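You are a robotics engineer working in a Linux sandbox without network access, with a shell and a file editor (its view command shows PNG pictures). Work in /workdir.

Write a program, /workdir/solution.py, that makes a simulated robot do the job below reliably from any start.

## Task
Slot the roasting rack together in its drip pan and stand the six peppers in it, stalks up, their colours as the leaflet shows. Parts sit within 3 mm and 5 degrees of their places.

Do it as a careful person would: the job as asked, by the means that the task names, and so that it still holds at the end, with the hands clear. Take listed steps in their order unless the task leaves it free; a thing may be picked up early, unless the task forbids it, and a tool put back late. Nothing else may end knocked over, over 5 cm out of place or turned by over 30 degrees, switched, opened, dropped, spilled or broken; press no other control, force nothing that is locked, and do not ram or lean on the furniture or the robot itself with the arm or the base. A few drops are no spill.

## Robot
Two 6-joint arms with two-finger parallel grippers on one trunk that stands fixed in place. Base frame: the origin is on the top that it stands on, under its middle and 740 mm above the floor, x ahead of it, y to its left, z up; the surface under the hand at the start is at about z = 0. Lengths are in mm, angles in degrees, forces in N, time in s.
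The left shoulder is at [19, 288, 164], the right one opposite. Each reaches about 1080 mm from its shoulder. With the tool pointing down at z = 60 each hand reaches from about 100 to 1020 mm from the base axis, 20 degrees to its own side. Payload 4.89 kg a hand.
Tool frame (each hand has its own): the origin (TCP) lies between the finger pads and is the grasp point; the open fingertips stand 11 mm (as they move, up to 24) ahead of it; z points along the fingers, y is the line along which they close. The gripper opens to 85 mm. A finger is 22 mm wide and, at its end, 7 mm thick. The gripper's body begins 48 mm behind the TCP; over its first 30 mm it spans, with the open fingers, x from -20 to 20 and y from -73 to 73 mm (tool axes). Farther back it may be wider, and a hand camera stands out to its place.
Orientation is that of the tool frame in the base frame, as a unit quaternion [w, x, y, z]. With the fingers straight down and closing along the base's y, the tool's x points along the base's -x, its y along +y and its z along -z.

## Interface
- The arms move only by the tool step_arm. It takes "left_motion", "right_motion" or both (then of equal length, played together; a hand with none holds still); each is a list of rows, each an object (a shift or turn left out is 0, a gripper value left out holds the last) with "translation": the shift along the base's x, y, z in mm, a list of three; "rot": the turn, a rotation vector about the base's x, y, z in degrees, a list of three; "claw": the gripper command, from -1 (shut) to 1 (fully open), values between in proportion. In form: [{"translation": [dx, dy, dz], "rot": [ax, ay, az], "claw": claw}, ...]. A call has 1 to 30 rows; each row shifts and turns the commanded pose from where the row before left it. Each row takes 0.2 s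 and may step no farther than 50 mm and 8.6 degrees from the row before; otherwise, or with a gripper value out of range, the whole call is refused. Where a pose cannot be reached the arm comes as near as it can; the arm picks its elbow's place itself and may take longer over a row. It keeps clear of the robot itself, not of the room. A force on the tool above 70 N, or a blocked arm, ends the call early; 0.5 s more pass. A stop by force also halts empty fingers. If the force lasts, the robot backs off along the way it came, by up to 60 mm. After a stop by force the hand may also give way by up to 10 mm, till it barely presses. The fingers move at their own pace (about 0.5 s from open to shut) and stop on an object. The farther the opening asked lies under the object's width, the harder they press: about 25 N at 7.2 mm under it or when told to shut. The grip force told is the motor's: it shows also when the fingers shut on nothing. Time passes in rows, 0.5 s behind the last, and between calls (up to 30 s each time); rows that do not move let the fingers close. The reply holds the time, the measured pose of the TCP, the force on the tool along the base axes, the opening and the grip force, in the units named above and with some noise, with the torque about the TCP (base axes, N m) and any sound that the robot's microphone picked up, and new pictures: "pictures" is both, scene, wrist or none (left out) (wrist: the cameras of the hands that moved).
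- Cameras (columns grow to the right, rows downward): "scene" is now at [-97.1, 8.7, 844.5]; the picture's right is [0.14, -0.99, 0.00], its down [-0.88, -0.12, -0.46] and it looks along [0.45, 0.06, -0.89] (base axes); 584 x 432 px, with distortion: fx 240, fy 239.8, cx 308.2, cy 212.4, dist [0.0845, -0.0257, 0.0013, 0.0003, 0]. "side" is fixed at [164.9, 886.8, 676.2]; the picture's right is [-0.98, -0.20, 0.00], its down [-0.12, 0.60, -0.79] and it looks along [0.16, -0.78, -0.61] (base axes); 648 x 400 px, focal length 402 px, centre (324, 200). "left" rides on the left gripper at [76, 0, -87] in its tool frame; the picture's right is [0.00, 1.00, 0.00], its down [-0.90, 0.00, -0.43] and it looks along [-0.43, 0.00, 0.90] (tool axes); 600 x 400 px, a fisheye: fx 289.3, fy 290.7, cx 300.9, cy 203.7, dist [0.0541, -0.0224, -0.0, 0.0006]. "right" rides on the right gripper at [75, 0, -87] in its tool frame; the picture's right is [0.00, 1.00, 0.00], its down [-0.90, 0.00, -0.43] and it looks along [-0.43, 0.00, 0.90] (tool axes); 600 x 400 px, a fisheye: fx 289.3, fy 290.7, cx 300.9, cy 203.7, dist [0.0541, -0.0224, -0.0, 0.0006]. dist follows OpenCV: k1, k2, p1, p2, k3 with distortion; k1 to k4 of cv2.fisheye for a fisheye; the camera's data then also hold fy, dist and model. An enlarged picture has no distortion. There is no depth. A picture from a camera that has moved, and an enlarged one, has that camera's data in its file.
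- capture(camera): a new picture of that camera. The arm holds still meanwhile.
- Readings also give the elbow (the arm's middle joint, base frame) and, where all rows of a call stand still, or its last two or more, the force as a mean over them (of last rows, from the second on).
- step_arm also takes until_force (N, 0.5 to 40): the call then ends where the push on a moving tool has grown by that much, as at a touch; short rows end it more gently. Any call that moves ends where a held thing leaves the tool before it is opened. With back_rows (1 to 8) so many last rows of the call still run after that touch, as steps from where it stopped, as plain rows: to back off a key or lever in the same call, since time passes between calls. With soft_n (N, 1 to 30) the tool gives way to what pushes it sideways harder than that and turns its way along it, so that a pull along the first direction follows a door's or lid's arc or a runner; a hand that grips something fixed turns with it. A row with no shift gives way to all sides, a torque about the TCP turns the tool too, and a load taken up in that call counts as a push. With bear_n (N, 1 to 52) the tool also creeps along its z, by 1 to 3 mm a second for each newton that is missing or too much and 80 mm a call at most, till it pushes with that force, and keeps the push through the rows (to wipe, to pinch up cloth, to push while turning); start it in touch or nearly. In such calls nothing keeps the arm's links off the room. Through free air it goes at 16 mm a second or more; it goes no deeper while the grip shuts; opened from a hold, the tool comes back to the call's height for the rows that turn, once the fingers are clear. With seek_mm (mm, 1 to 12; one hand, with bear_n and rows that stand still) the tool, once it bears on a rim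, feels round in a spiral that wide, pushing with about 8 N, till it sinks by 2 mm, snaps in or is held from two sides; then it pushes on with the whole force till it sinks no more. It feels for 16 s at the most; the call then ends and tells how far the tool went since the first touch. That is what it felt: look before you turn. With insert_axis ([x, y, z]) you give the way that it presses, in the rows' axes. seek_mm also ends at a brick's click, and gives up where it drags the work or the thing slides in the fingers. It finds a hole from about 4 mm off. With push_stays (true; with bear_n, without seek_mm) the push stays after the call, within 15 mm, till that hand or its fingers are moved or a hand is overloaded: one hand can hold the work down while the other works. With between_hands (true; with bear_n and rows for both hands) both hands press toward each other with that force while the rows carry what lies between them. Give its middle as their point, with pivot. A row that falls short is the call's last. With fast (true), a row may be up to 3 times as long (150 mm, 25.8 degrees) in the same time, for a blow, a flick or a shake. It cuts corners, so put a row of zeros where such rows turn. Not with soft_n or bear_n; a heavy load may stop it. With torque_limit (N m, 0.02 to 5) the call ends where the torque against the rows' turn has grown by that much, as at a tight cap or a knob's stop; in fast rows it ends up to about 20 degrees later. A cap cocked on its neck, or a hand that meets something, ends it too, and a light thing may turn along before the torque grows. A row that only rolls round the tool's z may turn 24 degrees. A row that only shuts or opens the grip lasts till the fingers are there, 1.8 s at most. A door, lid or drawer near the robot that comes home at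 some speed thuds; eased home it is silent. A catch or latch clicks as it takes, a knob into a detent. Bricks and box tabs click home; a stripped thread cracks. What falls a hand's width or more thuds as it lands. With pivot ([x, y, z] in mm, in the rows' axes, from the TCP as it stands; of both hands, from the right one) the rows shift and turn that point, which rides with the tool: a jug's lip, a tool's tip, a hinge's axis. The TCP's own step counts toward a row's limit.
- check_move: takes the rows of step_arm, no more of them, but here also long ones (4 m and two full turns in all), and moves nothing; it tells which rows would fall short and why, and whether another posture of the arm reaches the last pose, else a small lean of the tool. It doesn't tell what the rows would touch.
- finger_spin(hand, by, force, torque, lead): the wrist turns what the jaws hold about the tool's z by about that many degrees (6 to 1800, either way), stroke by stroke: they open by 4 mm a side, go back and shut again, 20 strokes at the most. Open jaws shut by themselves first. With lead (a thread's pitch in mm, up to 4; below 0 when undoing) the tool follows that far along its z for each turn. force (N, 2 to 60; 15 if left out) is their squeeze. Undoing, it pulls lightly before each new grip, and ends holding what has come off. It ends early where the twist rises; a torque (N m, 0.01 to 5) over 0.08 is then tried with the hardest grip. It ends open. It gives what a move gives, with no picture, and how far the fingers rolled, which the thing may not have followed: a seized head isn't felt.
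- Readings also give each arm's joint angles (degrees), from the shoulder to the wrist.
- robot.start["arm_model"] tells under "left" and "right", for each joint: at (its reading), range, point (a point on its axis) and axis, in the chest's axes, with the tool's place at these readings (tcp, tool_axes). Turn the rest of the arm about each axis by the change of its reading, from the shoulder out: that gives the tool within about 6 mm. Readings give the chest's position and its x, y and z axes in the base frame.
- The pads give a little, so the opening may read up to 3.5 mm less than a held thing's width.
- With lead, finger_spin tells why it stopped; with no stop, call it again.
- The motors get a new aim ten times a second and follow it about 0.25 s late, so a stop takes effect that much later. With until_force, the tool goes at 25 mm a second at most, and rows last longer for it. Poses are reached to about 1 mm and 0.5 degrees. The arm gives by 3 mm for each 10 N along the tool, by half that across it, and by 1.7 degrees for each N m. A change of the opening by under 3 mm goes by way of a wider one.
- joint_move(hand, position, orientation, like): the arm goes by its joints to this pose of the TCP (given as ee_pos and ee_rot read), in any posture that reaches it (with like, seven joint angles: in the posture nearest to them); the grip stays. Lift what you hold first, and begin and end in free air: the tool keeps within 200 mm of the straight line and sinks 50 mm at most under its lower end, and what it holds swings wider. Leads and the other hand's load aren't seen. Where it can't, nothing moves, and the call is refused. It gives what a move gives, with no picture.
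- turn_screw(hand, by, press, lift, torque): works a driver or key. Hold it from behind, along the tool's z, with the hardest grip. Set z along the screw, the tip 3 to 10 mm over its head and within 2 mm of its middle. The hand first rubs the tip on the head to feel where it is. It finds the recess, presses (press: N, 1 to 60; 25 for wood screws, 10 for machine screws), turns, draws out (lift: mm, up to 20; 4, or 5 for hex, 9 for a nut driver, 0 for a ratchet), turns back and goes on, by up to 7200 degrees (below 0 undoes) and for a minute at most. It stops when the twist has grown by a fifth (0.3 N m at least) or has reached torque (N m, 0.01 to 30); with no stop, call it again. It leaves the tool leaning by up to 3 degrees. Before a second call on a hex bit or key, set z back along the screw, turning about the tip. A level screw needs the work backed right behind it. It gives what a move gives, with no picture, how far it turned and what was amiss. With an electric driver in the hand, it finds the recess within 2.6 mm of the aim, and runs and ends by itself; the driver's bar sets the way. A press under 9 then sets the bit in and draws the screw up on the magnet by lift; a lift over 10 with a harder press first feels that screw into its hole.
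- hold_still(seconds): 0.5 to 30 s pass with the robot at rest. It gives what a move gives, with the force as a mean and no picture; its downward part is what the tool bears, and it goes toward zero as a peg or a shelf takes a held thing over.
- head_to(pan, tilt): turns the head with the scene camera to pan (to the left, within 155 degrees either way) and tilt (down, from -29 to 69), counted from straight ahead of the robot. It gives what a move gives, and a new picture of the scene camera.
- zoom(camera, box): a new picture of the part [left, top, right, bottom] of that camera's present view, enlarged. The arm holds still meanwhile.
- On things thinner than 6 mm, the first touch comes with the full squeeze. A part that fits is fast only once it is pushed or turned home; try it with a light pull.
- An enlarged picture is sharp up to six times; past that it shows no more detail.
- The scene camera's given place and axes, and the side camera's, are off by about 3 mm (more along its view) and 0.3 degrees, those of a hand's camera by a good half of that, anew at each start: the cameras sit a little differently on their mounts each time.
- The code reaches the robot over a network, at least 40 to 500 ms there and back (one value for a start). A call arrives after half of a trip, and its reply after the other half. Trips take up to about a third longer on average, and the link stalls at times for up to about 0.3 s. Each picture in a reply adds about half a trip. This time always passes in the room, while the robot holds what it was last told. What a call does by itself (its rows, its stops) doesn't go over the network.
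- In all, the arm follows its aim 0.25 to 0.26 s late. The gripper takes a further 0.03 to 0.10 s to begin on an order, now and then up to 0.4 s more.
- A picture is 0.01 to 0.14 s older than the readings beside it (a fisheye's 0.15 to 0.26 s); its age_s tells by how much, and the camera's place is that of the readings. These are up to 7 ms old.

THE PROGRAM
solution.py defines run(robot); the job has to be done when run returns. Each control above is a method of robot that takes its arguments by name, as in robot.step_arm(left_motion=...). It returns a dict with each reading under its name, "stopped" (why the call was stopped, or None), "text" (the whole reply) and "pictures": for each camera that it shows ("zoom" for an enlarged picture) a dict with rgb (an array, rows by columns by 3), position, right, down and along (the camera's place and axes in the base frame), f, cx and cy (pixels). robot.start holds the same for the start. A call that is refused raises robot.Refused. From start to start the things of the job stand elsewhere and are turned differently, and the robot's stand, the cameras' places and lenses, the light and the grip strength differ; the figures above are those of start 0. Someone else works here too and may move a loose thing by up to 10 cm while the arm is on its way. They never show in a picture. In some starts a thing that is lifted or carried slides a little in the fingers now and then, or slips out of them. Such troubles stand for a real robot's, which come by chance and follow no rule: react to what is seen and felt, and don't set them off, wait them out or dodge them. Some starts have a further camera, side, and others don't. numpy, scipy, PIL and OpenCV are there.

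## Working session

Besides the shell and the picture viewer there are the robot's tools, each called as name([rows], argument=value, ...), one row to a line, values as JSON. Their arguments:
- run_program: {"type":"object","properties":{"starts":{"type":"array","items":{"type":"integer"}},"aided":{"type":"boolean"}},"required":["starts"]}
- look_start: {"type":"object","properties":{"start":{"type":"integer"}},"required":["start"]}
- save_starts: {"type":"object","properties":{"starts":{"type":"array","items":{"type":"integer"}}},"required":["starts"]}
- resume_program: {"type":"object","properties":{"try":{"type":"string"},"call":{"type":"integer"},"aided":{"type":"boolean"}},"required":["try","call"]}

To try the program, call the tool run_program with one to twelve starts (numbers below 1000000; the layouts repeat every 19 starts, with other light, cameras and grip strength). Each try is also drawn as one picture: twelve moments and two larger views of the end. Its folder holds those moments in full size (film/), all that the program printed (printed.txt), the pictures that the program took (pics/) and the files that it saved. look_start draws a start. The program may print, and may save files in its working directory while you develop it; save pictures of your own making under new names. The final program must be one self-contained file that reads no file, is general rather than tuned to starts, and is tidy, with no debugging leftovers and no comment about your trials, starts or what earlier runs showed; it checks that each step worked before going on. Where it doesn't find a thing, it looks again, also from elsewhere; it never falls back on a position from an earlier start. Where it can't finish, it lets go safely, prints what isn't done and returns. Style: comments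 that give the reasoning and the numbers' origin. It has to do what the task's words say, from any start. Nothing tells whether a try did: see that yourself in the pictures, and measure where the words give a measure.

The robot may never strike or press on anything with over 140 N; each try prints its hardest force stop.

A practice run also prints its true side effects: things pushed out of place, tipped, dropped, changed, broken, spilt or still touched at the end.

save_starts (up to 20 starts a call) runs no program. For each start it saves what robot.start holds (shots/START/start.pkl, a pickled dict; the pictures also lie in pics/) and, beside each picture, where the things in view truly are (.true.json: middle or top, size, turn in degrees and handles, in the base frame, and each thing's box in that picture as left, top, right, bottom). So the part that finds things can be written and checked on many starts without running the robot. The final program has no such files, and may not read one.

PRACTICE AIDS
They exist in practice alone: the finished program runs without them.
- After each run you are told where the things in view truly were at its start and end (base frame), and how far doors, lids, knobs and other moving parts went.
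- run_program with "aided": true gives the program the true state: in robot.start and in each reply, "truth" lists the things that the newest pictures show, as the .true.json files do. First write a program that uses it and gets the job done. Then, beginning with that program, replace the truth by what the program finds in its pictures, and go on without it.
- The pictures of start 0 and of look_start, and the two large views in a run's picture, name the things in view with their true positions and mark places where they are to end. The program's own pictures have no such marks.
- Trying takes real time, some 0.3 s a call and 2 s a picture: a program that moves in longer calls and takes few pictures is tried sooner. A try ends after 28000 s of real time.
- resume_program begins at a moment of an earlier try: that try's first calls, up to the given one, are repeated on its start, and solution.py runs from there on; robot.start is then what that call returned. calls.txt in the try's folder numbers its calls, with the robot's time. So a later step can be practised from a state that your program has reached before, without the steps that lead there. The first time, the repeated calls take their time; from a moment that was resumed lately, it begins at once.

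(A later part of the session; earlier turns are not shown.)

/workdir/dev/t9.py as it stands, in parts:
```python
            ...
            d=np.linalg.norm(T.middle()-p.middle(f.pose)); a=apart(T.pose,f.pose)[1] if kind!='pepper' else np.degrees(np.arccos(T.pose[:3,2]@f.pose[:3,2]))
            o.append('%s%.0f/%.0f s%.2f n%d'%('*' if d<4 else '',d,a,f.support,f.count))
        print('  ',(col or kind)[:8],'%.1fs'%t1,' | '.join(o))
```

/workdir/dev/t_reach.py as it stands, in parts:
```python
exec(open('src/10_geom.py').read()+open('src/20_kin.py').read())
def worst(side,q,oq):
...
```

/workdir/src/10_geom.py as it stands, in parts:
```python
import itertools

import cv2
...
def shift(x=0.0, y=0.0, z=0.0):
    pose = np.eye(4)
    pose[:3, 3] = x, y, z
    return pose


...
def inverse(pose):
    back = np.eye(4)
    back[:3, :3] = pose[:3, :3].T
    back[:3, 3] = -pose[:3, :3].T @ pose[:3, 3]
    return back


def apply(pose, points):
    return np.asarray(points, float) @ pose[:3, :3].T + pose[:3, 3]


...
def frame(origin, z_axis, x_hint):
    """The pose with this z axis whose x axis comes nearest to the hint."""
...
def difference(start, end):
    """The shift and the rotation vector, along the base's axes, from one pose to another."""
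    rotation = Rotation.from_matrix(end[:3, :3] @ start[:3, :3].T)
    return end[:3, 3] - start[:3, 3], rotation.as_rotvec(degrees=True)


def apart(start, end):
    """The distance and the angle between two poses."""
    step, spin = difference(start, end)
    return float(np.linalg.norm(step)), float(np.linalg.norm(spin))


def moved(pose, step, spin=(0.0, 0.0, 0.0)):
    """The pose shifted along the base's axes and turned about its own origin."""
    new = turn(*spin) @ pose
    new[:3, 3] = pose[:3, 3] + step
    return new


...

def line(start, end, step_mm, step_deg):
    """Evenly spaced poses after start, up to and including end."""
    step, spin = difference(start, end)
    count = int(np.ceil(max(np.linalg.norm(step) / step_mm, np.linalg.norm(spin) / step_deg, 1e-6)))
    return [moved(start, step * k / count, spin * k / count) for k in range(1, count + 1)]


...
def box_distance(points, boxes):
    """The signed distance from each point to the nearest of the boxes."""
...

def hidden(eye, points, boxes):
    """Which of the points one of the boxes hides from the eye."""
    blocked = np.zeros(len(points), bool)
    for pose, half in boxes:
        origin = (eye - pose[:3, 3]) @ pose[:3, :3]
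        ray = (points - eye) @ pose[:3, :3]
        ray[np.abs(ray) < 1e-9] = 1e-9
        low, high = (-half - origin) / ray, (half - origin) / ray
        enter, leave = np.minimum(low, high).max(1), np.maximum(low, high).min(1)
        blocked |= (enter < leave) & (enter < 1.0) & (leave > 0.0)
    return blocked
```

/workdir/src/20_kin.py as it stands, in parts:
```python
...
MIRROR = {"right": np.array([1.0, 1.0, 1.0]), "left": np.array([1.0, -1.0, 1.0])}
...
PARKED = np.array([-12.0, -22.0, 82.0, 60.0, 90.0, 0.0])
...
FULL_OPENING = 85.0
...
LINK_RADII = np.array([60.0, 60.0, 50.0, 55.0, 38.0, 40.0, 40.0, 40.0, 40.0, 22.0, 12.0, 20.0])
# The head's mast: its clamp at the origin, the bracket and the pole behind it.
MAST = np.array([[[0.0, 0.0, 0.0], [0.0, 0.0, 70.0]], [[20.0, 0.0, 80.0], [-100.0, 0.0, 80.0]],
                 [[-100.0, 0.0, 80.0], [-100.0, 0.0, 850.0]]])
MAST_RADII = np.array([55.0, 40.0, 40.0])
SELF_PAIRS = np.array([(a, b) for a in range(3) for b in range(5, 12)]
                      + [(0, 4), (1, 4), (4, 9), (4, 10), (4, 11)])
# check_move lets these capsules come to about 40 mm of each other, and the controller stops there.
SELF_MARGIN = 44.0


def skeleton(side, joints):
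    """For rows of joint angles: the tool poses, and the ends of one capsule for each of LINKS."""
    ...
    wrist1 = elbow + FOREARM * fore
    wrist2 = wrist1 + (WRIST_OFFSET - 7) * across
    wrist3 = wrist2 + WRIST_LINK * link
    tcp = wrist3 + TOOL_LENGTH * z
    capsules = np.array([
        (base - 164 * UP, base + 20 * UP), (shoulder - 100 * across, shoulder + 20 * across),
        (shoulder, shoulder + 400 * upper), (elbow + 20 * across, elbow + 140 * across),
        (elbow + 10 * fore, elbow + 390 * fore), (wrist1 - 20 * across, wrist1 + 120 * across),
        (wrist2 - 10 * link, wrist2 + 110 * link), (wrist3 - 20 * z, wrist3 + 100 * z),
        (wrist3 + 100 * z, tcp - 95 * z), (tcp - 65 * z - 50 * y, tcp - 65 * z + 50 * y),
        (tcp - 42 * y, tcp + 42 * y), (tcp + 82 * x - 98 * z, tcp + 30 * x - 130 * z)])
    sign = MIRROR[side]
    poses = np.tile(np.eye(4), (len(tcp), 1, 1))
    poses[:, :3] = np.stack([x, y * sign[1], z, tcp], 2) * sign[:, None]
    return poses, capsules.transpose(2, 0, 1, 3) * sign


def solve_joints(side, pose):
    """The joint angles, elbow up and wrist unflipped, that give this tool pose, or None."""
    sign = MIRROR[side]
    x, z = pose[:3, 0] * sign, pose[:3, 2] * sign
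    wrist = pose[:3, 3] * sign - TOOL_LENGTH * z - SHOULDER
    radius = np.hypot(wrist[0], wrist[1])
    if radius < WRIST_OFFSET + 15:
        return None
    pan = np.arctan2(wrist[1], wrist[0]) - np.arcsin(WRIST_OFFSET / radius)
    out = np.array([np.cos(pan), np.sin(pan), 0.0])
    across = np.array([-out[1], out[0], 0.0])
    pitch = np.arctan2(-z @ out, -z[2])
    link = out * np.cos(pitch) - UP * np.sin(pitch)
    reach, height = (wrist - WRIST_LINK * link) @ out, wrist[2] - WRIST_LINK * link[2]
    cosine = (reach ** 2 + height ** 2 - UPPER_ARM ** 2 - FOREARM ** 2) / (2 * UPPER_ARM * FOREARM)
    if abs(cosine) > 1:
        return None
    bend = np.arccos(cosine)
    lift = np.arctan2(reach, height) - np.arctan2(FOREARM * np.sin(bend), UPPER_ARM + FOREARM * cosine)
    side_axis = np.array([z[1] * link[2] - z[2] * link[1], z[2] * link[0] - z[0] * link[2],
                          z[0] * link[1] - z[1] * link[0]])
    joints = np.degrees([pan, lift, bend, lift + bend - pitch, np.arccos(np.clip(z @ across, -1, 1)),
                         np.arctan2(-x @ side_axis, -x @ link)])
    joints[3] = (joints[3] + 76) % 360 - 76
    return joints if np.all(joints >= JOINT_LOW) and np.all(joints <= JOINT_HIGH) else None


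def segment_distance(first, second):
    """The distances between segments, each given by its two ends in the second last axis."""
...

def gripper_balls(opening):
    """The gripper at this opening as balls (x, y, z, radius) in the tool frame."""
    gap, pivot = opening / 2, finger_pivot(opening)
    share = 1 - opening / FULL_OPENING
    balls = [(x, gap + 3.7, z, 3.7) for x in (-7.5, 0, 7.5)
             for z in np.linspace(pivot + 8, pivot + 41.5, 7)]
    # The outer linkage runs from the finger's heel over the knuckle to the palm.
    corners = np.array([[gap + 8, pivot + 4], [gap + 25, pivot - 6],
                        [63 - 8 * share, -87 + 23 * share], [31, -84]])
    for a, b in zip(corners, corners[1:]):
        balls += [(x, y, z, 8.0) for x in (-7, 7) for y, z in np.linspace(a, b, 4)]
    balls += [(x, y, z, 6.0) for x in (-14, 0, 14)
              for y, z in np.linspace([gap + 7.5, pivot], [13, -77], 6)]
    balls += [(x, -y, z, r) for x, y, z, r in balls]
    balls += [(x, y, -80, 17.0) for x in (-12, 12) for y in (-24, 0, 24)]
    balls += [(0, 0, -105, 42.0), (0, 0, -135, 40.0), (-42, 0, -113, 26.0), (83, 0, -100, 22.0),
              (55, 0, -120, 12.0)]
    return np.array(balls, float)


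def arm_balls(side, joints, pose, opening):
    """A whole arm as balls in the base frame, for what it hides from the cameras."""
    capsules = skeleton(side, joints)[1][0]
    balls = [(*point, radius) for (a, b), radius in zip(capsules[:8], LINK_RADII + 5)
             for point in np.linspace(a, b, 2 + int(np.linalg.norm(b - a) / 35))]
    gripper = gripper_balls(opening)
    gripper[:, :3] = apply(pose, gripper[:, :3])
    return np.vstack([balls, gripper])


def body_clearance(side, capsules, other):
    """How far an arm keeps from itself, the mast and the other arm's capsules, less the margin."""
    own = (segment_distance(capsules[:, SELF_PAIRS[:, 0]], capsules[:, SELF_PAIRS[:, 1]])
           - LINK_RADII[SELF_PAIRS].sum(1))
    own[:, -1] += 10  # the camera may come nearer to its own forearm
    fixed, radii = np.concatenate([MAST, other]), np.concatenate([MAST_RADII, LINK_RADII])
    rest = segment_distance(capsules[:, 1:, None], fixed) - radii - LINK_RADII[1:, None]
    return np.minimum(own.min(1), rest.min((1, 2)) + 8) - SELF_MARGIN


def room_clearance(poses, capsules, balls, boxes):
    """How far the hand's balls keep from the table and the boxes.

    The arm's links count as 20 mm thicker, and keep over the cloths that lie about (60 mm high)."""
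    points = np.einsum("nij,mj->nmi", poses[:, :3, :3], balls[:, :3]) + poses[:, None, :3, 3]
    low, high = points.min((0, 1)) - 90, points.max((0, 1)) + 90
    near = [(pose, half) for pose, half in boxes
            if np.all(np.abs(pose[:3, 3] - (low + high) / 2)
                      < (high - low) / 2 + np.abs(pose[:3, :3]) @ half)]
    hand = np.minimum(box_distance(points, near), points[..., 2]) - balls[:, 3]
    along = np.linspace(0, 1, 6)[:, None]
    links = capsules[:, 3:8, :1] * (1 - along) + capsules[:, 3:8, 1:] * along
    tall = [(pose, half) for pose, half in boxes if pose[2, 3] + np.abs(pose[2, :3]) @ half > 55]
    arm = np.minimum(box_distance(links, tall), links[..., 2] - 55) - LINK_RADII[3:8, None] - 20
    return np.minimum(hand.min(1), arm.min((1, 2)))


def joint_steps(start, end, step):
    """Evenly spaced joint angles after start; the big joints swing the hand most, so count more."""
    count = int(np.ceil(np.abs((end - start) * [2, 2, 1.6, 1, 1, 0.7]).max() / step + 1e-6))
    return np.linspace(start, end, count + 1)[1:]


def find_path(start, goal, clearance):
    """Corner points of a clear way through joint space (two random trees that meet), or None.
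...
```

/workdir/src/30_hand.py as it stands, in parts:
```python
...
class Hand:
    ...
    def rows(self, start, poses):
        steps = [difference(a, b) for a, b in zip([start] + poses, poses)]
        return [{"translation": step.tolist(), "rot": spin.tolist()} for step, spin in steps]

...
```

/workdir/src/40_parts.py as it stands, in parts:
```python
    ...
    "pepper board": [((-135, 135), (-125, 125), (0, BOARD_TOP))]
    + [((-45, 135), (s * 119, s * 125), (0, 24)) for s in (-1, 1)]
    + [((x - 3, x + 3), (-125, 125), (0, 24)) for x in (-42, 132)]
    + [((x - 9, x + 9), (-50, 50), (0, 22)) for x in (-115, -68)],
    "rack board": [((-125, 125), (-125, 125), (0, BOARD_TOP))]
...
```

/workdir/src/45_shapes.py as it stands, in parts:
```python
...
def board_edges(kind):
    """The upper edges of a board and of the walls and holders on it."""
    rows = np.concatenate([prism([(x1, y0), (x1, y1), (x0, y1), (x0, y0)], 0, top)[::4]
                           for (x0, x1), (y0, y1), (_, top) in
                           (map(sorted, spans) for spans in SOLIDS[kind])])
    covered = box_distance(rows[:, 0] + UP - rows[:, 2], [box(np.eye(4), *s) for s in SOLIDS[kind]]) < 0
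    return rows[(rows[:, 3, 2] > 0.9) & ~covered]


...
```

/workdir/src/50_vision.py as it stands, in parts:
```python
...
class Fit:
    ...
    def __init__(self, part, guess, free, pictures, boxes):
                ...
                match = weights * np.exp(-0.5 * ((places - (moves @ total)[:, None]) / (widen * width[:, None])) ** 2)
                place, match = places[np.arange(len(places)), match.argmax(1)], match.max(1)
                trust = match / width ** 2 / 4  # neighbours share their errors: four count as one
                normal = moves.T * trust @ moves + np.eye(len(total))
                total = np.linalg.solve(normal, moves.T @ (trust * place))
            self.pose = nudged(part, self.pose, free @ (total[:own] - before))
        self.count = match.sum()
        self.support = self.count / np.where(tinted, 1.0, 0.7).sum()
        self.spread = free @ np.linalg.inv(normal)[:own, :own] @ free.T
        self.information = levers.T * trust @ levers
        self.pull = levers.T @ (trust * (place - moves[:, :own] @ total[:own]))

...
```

```bash
cd /workdir && python3 - <<'E'
s=open('src/40_parts.py').read()
s=s.replace('''    + [((-45, 135), (s * 119, s * 125), (0, 24)) for s in (-1, 1)]
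    + [((x - 3, x + 3), (-125, 125), (0, 24)) for x in (-42, 132)]
    + [((x - 9, x + 9), (-50, 50), (0, 22)) for x in (-115, -68)],''','''    + [((-39, 135), (s * 120, s * 125), (0, 17.5)) for s in (-1, 1)]
    + [((x, x + 5), (-125, 125), (0, 17.5)) for x in (-39, 130)]
    + [((x - 9, x + 9), (-50, 50), (0, 24)) for x in (-115, -68)],''')
open('src/40_parts.py','w').write(s)
s=open('src/45_shapes.py').read()
s=s.replace("0, top)[::4]","0, top)")
s=s.replace("    return rows[(rows[:, 3, 2] > 0.9) & ~covered]","    return rows[(rows[:, 3, 2] > 0.9) & ~covered][::2]")
open('src/45_shapes.py','w').write(s)
s=open('src/50_vision.py').read()
s=s.replace("        self.spread = free @ np.linalg","        self.tinted = match[tinted].mean() if tinted.any() else 0\n        self.spread = free @ np.linalg")
open('src/50_vision.py','w').write(s)
E
sed -i "s/s%.2f n%d'%('\*' if d<4 else '',d,a,f.support,f.count)/s%.2f t%.2f n%d'%('*' if d<4 else '',d,a,f.support,getattr(f,'tinted',0),f.count)/" dev/t9.py; python3 dev/t9.py "rack board" "pepper board" rail end
```

```text
013_start21
   rack boa 2.0s *2/0 s0.61 t0.61 n229 | *2/90 s0.45 t0.45 n185 | *2/180 s0.46 t0.46 n179 | 43/90 s0.24 t0.24 n104
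   pepper b 1.9s *1/0 s0.58 t0.58 n321 | 95/180 s0.52 t0.52 n254 | 56/0 s0.26 t0.26 n152
   rail 2.0s *1/0 s0.58 t0.81 n236 | *1/180 s0.59 t0.81 n237 | *1/180 s0.53 t0.70 n222 | 18/0 s0.46 t0.70 n194 | *1/0 s0.53 t0.70 n222
   end 1.8s *0/0 s0.66 t0.74 n282 | *0/180 s0.66 t0.74 n284 | *0/0 s0.65 t0.78 n234 | *0/180 s0.65 t0.78 n235 | 449/86 s0.36 t0.34 n132
013_start41
   rack boa 2.2s 37/0 s0.36 t0.36 n113 | 11/0 s0.44 t0.44 n149 | 61/0 s0.27 t0.27 n97 | 35/90 s0.32 t0.32 n94
   pepper b 1.7s 102/180 s0.29 t0.29 n140 | 97/180 s0.53 t0.53 n253 | 71/180 s0.26 t0.26 n129
   rail 1.4s *1/0 s0.70 t0.84 n218 | *1/180 s0.70 t0.84 n218 | *1/0 s0.57 t0.77 n220 | *1/180 s0.56 t0.77 n220 | 22/0 s0.52 t0.72 n180
   end 1.5s *2/0 s0.67 t0.80 n256 | *1/180 s0.69 t0.79 n217 | *1/0 s0.69 t0.79 n217 | *2/180 s0.68 t0.80 n256 | 438/88 s0.39 t0.45 n142
014_start26
   rack boa 1.4s 13/0 s0.43 t0.43 n181 | 36/0 s0.37 t0.37 n139 | 60/0 s0.27 t0.27 n114 | 81/0 s0.30 t0.30 n102
   pepper b 1.5s *1/0 s0.61 t0.61 n292 | 64/0 s0.20 t0.20 n109 | 470/81 s0.08 t0.08 n60
   rail 1.7s *1/0 s0.58 t0.76 n257 | *1/180 s0.58 t0.76 n257 | *1/0 s0.56 t0.72 n253 | *1/180 s0.56 t0.72 n252 | 18/0 s0.47 t0.68 n215
   end 1.6s *1/0 s0.67 t0.78 n211 | *1/180 s0.67 t0.78 n211 | *1/0 s0.67 t0.77 n205 | *1/180 s0.67 t0.77 n204 | 482/85 s0.38 t0.45 n144
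014_start28
   rack boa 2.0s 12/0 s0.41 t0.41 n143 | 37/0 s0.33 t0.33 n107 | 60/0 s0.26 t0.26 n98 | 35/90 s0.31 t0.31 n94
   pepper b 1.9s *1/0 s0.59 t0.59 n312 | 55/0 s0.24 t0.24 n138 | 25/0 s0.30 t0.30 n150
   rail 1.5s *1/0 s0.54 t0.72 n215 | *1/180 s0.54 t0.72 n216 | *1/0 s0.68 t0.82 n217 | *1/180 s0.68 t0.82 n217 | 19/0 s0.42 t0.60 n176
   end 1.6s *1/0 s0.67 t0.79 n254 | *1/0 s0.69 t0.79 n216 | *1/180 s0.67 t0.79 n254 | *1/180 s0.69 t0.79 n216 | 433/90 s0.36 t0.44 n130
014_start31
   rack boa 1.7s *2/0 s0.51 t0.51 n191 | 37/0 s0.35 t0.35 n120 | *2/180 s0.40 t0.40 n153 | 36/90 s0.34 t0.34 n109
   pepper b 1.6s 94/180 s0.53 t0.53 n260 | *2/0 s0.58 t0.58 n325 | 57/0 s0.23 t0.23 n140
   rail 1.8s *0/0 s0.54 t0.73 n214 | *0/180 s0.54 t0.74 n214 | *0/0 s0.47 t0.64 n199 | *0/180 s0.47 t0.64 n199 | 24/0 s0.40 t0.59 n168
   end 1.3s *1/0 s0.64 t0.71 n279 | *1/180 s0.64 t0.71 n279 | *1/0 s0.66 t0.77 n243 | *1/180 s0.66 t0.77 n243 | 431/177 s0.21 t0.24 n85
014_start36
   rack boa 1.5s *2/0 s0.56 t0.56 n226 | 37/0 s0.34 t0.34 n128 | 59/0 s0.27 t0.27 n112 | 83/0 s0.28 t0.28 n97
   pepper b 1.9s 95/180 s0.51 t0.51 n232 | *1/0 s0.60 t0.60 n285 | 579/82 s0.17 t0.17 n110
   rail 1.7s *1/0 s0.58 t0.77 n254 | *1/180 s0.58 t0.77 n254 | *2/0 s0.58 t0.70 n256 | *2/180 s0.58 t0.70 n256 | 18/0 s0.46 t0.67 n214
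   end 1.6s *1/0 s0.66 t0.77 n201 | *1/0 s0.67 t0.78 n208 | *1/180 s0.67 t0.78 n208 | *1/180 s0.66 t0.77 n202 | 505/83 s0.38 t0.43 n146
014_start43
   rack boa 1.4s 11/0 s0.41 t0.41 n154 | 52/0 s0.23 t0.23 n100 | 37/0 s0.38 t0.38 n127 | *2/90 s0.45 t0.45 n180
   pepper b 1.4s *1/0 s0.58 t0.58 n317 | 95/180 s0.50 t0.50 n246 | 520/178 s0.17 t0.17 n127
   rail 1.6s *1/0 s0.57 t0.81 n225 | *1/180 s0.57 t0.81 n225 | *1/180 s0.51 t0.69 n214 | *1/0 s0.51 t0.69 n214 | 25/0 s0.42 t0.66 n177
   end 1.4s *1/180 s0.64 t0.74 n271 | *1/0 s0.64 t0.74 n271 | *1/0 s0.65 t0.79 n226 | *1/180 s0.65 t0.79 n226 | 496/92 s0.25 t0.30 n80
```

```bash
cd /workdir && python3 - <<'E'
s=open('src/10_geom.py').read()
s=s.replace("import itertools\n","import functools\nimport itertools\nfrom typing import NamedTuple\n")
s=s.replace('''def line(start, end''','''def backed(pose, distance):
    """A tool pose drawn back along its own axis."""
    return pose @ shift(z=-distance)


def about(point, rotation):
    return shift(*point) @ rotation @ shift(*-np.asarray(point, float))


def line(start, end''')
s=s.replace('''def hidden(eye''','''def ground(points, boxes):
    """The height of whatever is uppermost at each point's place: a box's top, or the table."""
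    height = np.zeros(len(points))
    for pose, half in boxes:
        extent = np.abs(pose[:3, :3]) @ half
        level = np.column_stack([points[:, :2], np.full(len(points), pose[2, 3])])
        over = box_distance(level, [(pose, half)]) < 1.0
        height[over] = np.maximum(height[over], pose[2, 3] + extent[2])
    return height


def hidden(eye''')
open('src/10_geom.py','w').write(s)

s=open('src/20_kin.py').read()
s=s.replace('''# The head's mast''','''# The last four of these links, in the tool frame.
HAND_CAPSULES = np.array([[[0, 0, -142], [0, 0, -95]], [[0, -50, -65], [0, 50, -65]],
                          [[0, -42, 0], [0, 42, 0]], [[82, 0, -98], [30, 0, -130]]], float)
# The head's mast''')
s=s.replace('''SELF_MARGIN = 44.0
''','''# It lets the two hands come as near as they like, so a smaller margin is kept between them.
SELF_MARGIN, OTHER_MARGIN, HANDS_MARGIN = 44.0, 36.0, 10.0
''')
a=s.index("        (wrist2 - 10 * link"); b=s.index("def solve_joints")
s=s[:a]+'''        (wrist2 - 10 * link, wrist2 + 110 * link), (wrist3 - 20 * z, wrist3 + 100 * z)])
    sign = MIRROR[side]
    poses = np.tile(np.eye(4), (len(tcp), 1, 1))
    poses[:, :3] = np.stack([x, y * sign[1], z, tcp], 2) * sign[:, None]
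    hand = np.einsum("nij,klj->nkli", poses[:, :3, :3], HAND_CAPSULES) + poses[:, None, None, :3, 3]
    return poses, np.concatenate([capsules.transpose(2, 0, 1, 3) * sign, hand], 1)


'''+s[b:]
s=s.replace("def gripper_balls(opening):","@functools.cache\ndef gripper_balls(opening):")
s=s.replace('''    gripper = gripper_balls(opening)
    gripper[:, :3] = apply(pose, gripper[:, :3])
    return np.vstack([balls, gripper])
''','''    return np.vstack([balls, carried(pose, gripper_balls(round(opening)))])
''')
s=s.replace('''def arm_balls(''','''def carried(pose, balls):
    return np.column_stack([apply(pose, balls[:, :3]), balls[:, 3]])


def arm_balls(''')
a=s.index("def body_clearance"); b=s.index("def room_clearance")
s=s[:a]+'''def body_clearance(capsules, other):
    """How far an arm keeps from itself, the mast and the other arm's capsules, less the margins."""
    own = (segment_distance(capsules[:, SELF_PAIRS[:, 0]], capsules[:, SELF_PAIRS[:, 1]])
           - LINK_RADII[SELF_PAIRS].sum(1) - SELF_MARGIN)
    own[:, -1] += 10  # the camera may come nearer to its own forearm
    fixed, radii = np.concatenate([MAST, other]), np.concatenate([MAST_RADII, LINK_RADII])
    rest = segment_distance(capsules[:, 1:, None], fixed) - radii - LINK_RADII[1:, None] - OTHER_MARGIN
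    rest[:, -4:, -4:] += OTHER_MARGIN - HANDS_MARGIN
    return np.minimum(own.min(1), rest.min((1, 2)))


def hands_clearance(first, second):
    """How far two hands at these tool poses keep from each other, less the margin."""
    gaps = segment_distance(apply(first, HAND_CAPSULES)[:, None], apply(second, HAND_CAPSULES))
    return (gaps - LINK_RADII[-4:] - LINK_RADII[-4:, None]).min() - HANDS_MARGIN


def load_clearance(poses, capsules, other, load):
    """How far a carried thing keeps from the mast, the other arm and its own, less 20 mm."""
    points = np.einsum("nij,mj->nmi", poses[:, :3, :3], load[::3, :3]) + poses[:, None, :3, 3]
    fixed = np.concatenate([MAST, other])
    bodies = np.concatenate([np.broadcast_to(fixed, (len(poses), *fixed.shape)), capsules[:, :5]], 1)
    gaps = segment_distance(np.stack([points, points], 2)[:, :, None], bodies[:, None])
    return (gaps - np.concatenate([MAST_RADII, LINK_RADII, LINK_RADII[:5]])).min((1, 2)) - 20


'''+s[b:]
open('src/20_kin.py','w').write(s)
E
cat > src/30_hand.py <<'E'


# --------------------------------------------------------------------------------------------
# Moving one hand
# --------------------------------------------------------------------------------------------

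class Setback(Exception):
    """A step did not work out; the caller looks again and tries anew."""


NO_LOAD = np.zeros((0, 4))


class Hand:
    def __init__(self, robot, side):
        self.robot, self.side = robot, side
        self.other = None
        self.part, self.grip = None, None  # what it holds, and the tool's pose in that thing's frame
        self.mount = None  # from the camera's stated pose to its true one, once that is measured
        self.note(robot.start)
        self.aim = self.pose  # the commanded pose, from which the rows of the next call count

    def note(self, reply):
        w, x, y, z = reply[self.side + "_ee_rot"]
        self.pose = shift(*reply[self.side + "_ee_pos"])
        self.pose[:3, :3] = Rotation.from_quat([x, y, z, w]).as_matrix()
        self.joints = np.delete(np.array(reply[self.side + "_joint angles"], float), 2)
        self.opening = float(np.clip(reply[self.side + "_width"], 0, FULL_OPENING))
        if self.part:
            self.part.pose = self.pose @ inverse(self.grip)

    @property
    def load(self):
        return carried(inverse(self.grip), self.part.balls) if self.part else NO_LOAD

    def feels_part(self):
        """Whether something keeps the fingers from closing as far as they were told to."""
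        return self.opening > SQUEEZE[self.part.kind] + 1.5

    def play(self, poses, opening=None, **options):
        """Moves through the poses, one to a row. Returns whether a touch ended it early."""
        for first in range(0, len(poses), 30):
            some = poses[first:first + 30]
            steps = [difference(a, b) for a, b in zip([self.aim] + some, some)]
            rows = [{"translation": step.tolist(), "rot": spin.tolist()} for step, spin in steps]
            if opening is not None:
                rows[0]["claw"] = float(np.clip(2 * opening / FULL_OPENING - 1, -1, 1))
            try:
                reply = self.robot.step_arm(**{self.side + "_motion": rows}, **options)
            except self.robot.Refused as refusal:
                raise Setback(f"a move of the {self.side} hand was refused: {refusal}") from refusal
            self.note(reply)
            distance, angle = apart(self.pose, some[-1])
            stopped = reply["stopped"] or ("it fell short" if distance > 8 or angle > 4 else None)
            self.aim = self.pose if stopped else some[-1]
            if self.part and not self.feels_part():
                raise Setback(f"the {self.part.name} has slipped out of the {self.side} hand")
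            if stopped and "until_force" in options and reply["stopped"]:
                return True
            if stopped:
                raise Setback(f"the {self.side} hand was stopped: {stopped}")
        return False

    def rest(self):
        """A picture is up to 0.26 s old and the arm lags as much, so it has to stand first."""
        self.play([self.aim] * 2)

    def set_opening(self, opening):
        self.play([self.aim] * 4, opening)

    def go(self, goal, step=15.0):
        """A straight move through free air."""
        self.play(line(self.aim, goal, step, step / 5) + [goal])

    def go_exactly(self, goal, step=15.0):
        """A straight move, followed by corrections of what the readings show to be left."""
        self.go(goal, step)
        for _ in range(5):
            step, spin = difference(self.pose, goal)
            if np.linalg.norm(step * [1, 1, 0.5]) < 0.55 and np.linalg.norm(spin) < 0.35:
                break
            self.go(moved(self.aim, 0.7 * step, 0.7 * spin))

    def feel(self, goal, force, step):
        """A straight move that ends at a touch; returns whether it did.

        The stop comes 0.3 s late and the arm gives 0.3 mm a newton, so that each mm of a row's
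        step adds some 5 N. Below 4 N the readings' noise passes for a touch."""
        return self.play(line(self.aim, goal, step, step), until_force=force)

    def clearance(self, joints, boxes, margin, opening, load=NO_LOAD, other=None):
        """The room that is left, beyond the margins, at each row of joint angles."""
        poses, capsules = skeleton(self.side, joints)
        others = skeleton(self.other.side, self.other.joints if other is None else other)[1][0]
        balls = np.vstack([gripper_balls(round(opening)), load])
        room = np.minimum(body_clearance(capsules, others),
                          room_clearance(poses, capsules, balls, boxes) - margin)
        return np.minimum(room, load_clearance(poses, capsules, others, load)) if len(load) else room

    def reaches(self, poses, boxes, opening, load=NO_LOAD, other=PARKED):
        """The least clearance along straight moves through the poses; below 0 it can't be done."""
        joints = []
        for pose in itertools.chain(poses[:1], *(line(a, b, 12.0, 6.0) for a, b in zip(poses, poses[1:]))):
            joints.append(solve_joints(self.side, pose))
            if joints[-1] is None or np.abs(joints[-1] - joints[max(len(joints) - 2, 0)]).max() > 30:
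                return -np.inf
        return float(self.clearance(np.array(joints), boxes, 0.0, opening, load, other).min())

    def travel(self, joints, boxes, opening=None):
        """Goes to these joint angles on a way that keeps 15 mm off everything."""
        load, opening = self.load, self.opening if opening is None and not self.part else opening
        # Near things the fingers stay as they are; they change where there is room for it.
        widest = max(self.opening, opening or 0.0)
        roomy = self.clearance(self.joints[None], boxes, 5.0, widest)[0] > 0
        on_way = self.opening if self.part or (opening > self.opening and not roomy) else opening
        path = joints is not None and find_path(
            self.joints, joints, lambda q: self.clearance(q, boxes, 15.0, on_way, load))
        if not path:
            raise Setback(f"there is no clear way for the {self.side} arm")
        fine = np.vstack([joint_steps(a, b, 0.5) for a, b in zip(path, path[1:])])
        # Rows of at most 45 mm and 8 degrees; with a load, slower and with a gentle start and end.
        pace = 0.6 if self.part else 1.0
        poses, last, goal = [], self.aim, skeleton(self.side, joints)[0][0]
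        for pose in skeleton(self.side, fine)[0]:
            step = pose[:3, 3] - last[:3, 3]
            angle = np.degrees(np.arccos(np.clip((np.sum(pose[:3, :3] * last[:3, :3]) - 1) / 2, -1, 1)))
            ease = min(1.0, 0.4 + 0.3 * len(poses), 0.4 + np.linalg.norm(goal[:3, 3] - pose[:3, 3]) / 80)
            if max(np.linalg.norm(step) / 38, angle / 7) >= pace * ease:
                poses += line(last, pose, 48.0, 8.4)
                last = pose
        self.play(poses + line(last, goal, 48.0, 8.4) + [goal] * 3, None if self.part else on_way)
        if not self.part and abs(self.opening - opening) > 2:
            self.set_opening(opening)
E
grep -n "stop\|LOST" runs/014_start36/log.txt | head -8; grep -i "stopped\|touch" runs/014_start36/calls.txt | head -5; tail -3 runs/014_start36/calls.txt; sed -n 1,200p dev/t_plan.py
```

```text
6:   t=133.6 width 3.8->3.8 stop True [-0.4 -0.3 14.4] [ 2.4  1.4 -1.1] [-0.07, 0.05, -0.01]
10:   t=190.0 width 4.0->4.0 stop True [ 0.2 -0.3 16. ] [ 0.  -0.4 -0.3] [-0.04, -0.01, -0.02]
15:  !! LOST the right hand was stopped on its way: stopped in row 1 (right hand): the held thing left the tool; the commanded pose is now the measured one at [273. 415.  97.] t=225.6 .0]
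18:stopped in row 1 (right hand): the held thing left the tool; the commanded pose is now the measured one
25:   t=306.4 width 4.0->4.0 stop True [-0.1 -0.1  7. ] [-0.4  0.1  1.4] [-0.01, 0.1, 0.0]
29:   t=365.4 width 6.0->6.0 stop False [0.3 0.6 2.5] [-0.8 -0.3 -1.4] [-0.03, -0.01, 0.01]
33:   t=415.0 width 31.1->31.3 stop False [ 0.9  0.3 -1.3] [ 0.1  1.8 -0.2] [0.0, -0.01, -0.01]
37:   t=461.1 width 31.3->31.3 stop False [-0.6 -0.1 -1. ] [ 1.1  0.  -1. ] [0.0, -0.02, -0.01]
344 683.9 s capture
345 689.0 s step_arm
346 689.3 s capture
import glob,json,sys
exec(open('solution.py').read())
class FR:
    def __init__(s,k):
        s.start=pickle.load(open(f'shots/{k}/start.pkl','rb')); s.start['truth']=[t for f in glob.glob(f'shots/{k}/pics/*.true.json') for t in json.load(open(f))['things']]
for k in map(int,sys.argv[1:]):
    a=Aid(FR(k)); P=a.of('pan')[0].pose; o=[]
    if not a.of('pepper board'): a.parts.append(Part('pepper board',max(a.of('end'),key=lambda p:p.pose[1,3]).pose@shift(0,-115,-10)@turn(z=-90)))
    def mv(e,T,l,h):
        t=time.time(); pl=a.plan(e,T,l,h)
        if pl is None: o.append('NONE'); e.pose=T[0]; return
        cost,h,G,op,T,load,c,c2=pl; e.pose=T; o.append('%s%d'%(h.side[0],cost)+('(%d,%d)'%(G[0,3],np.degrees(np.arcsin(G[0,2]))) if e.kind=='rail' else '')+('c%.0f/%.0f'%(c,c2) if e.kind=='pepper' else ''))
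    for e,sx in zip(sorted(a.of('end'),key=lambda p:-p.pose[1,3]),(-1,1)): mv(e,[P@shift(sx*95,0,5)@turn(z=f) for f in(90,-90)],35,40)
    for e,sy in zip(sorted(a.of('rail'),key=lambda p:-p.pose[0,3]),(1,-1)): mv(e,[P@shift(0,sy*54,33)@turn(z=f) for f in(0,180)],50,45)
    mv(a.of('plate')[0],[P@shift(0,0,65)@turn(z=f) for f in(0,180)],50,35)
    free=list(a.of('pepper'))
    for (x,y),c in zip(HOLES,'green yellow red red yellow green'.split()):
        e=[p for p in free if p.colour==c][0]; free.remove(e)
        mv(e,[P@shift(x,y,68-PEPPER_SEAT+3)@turn(z=f) for f in range(0,360,30)],60,65)
    print(k,*o,flush=True)
```

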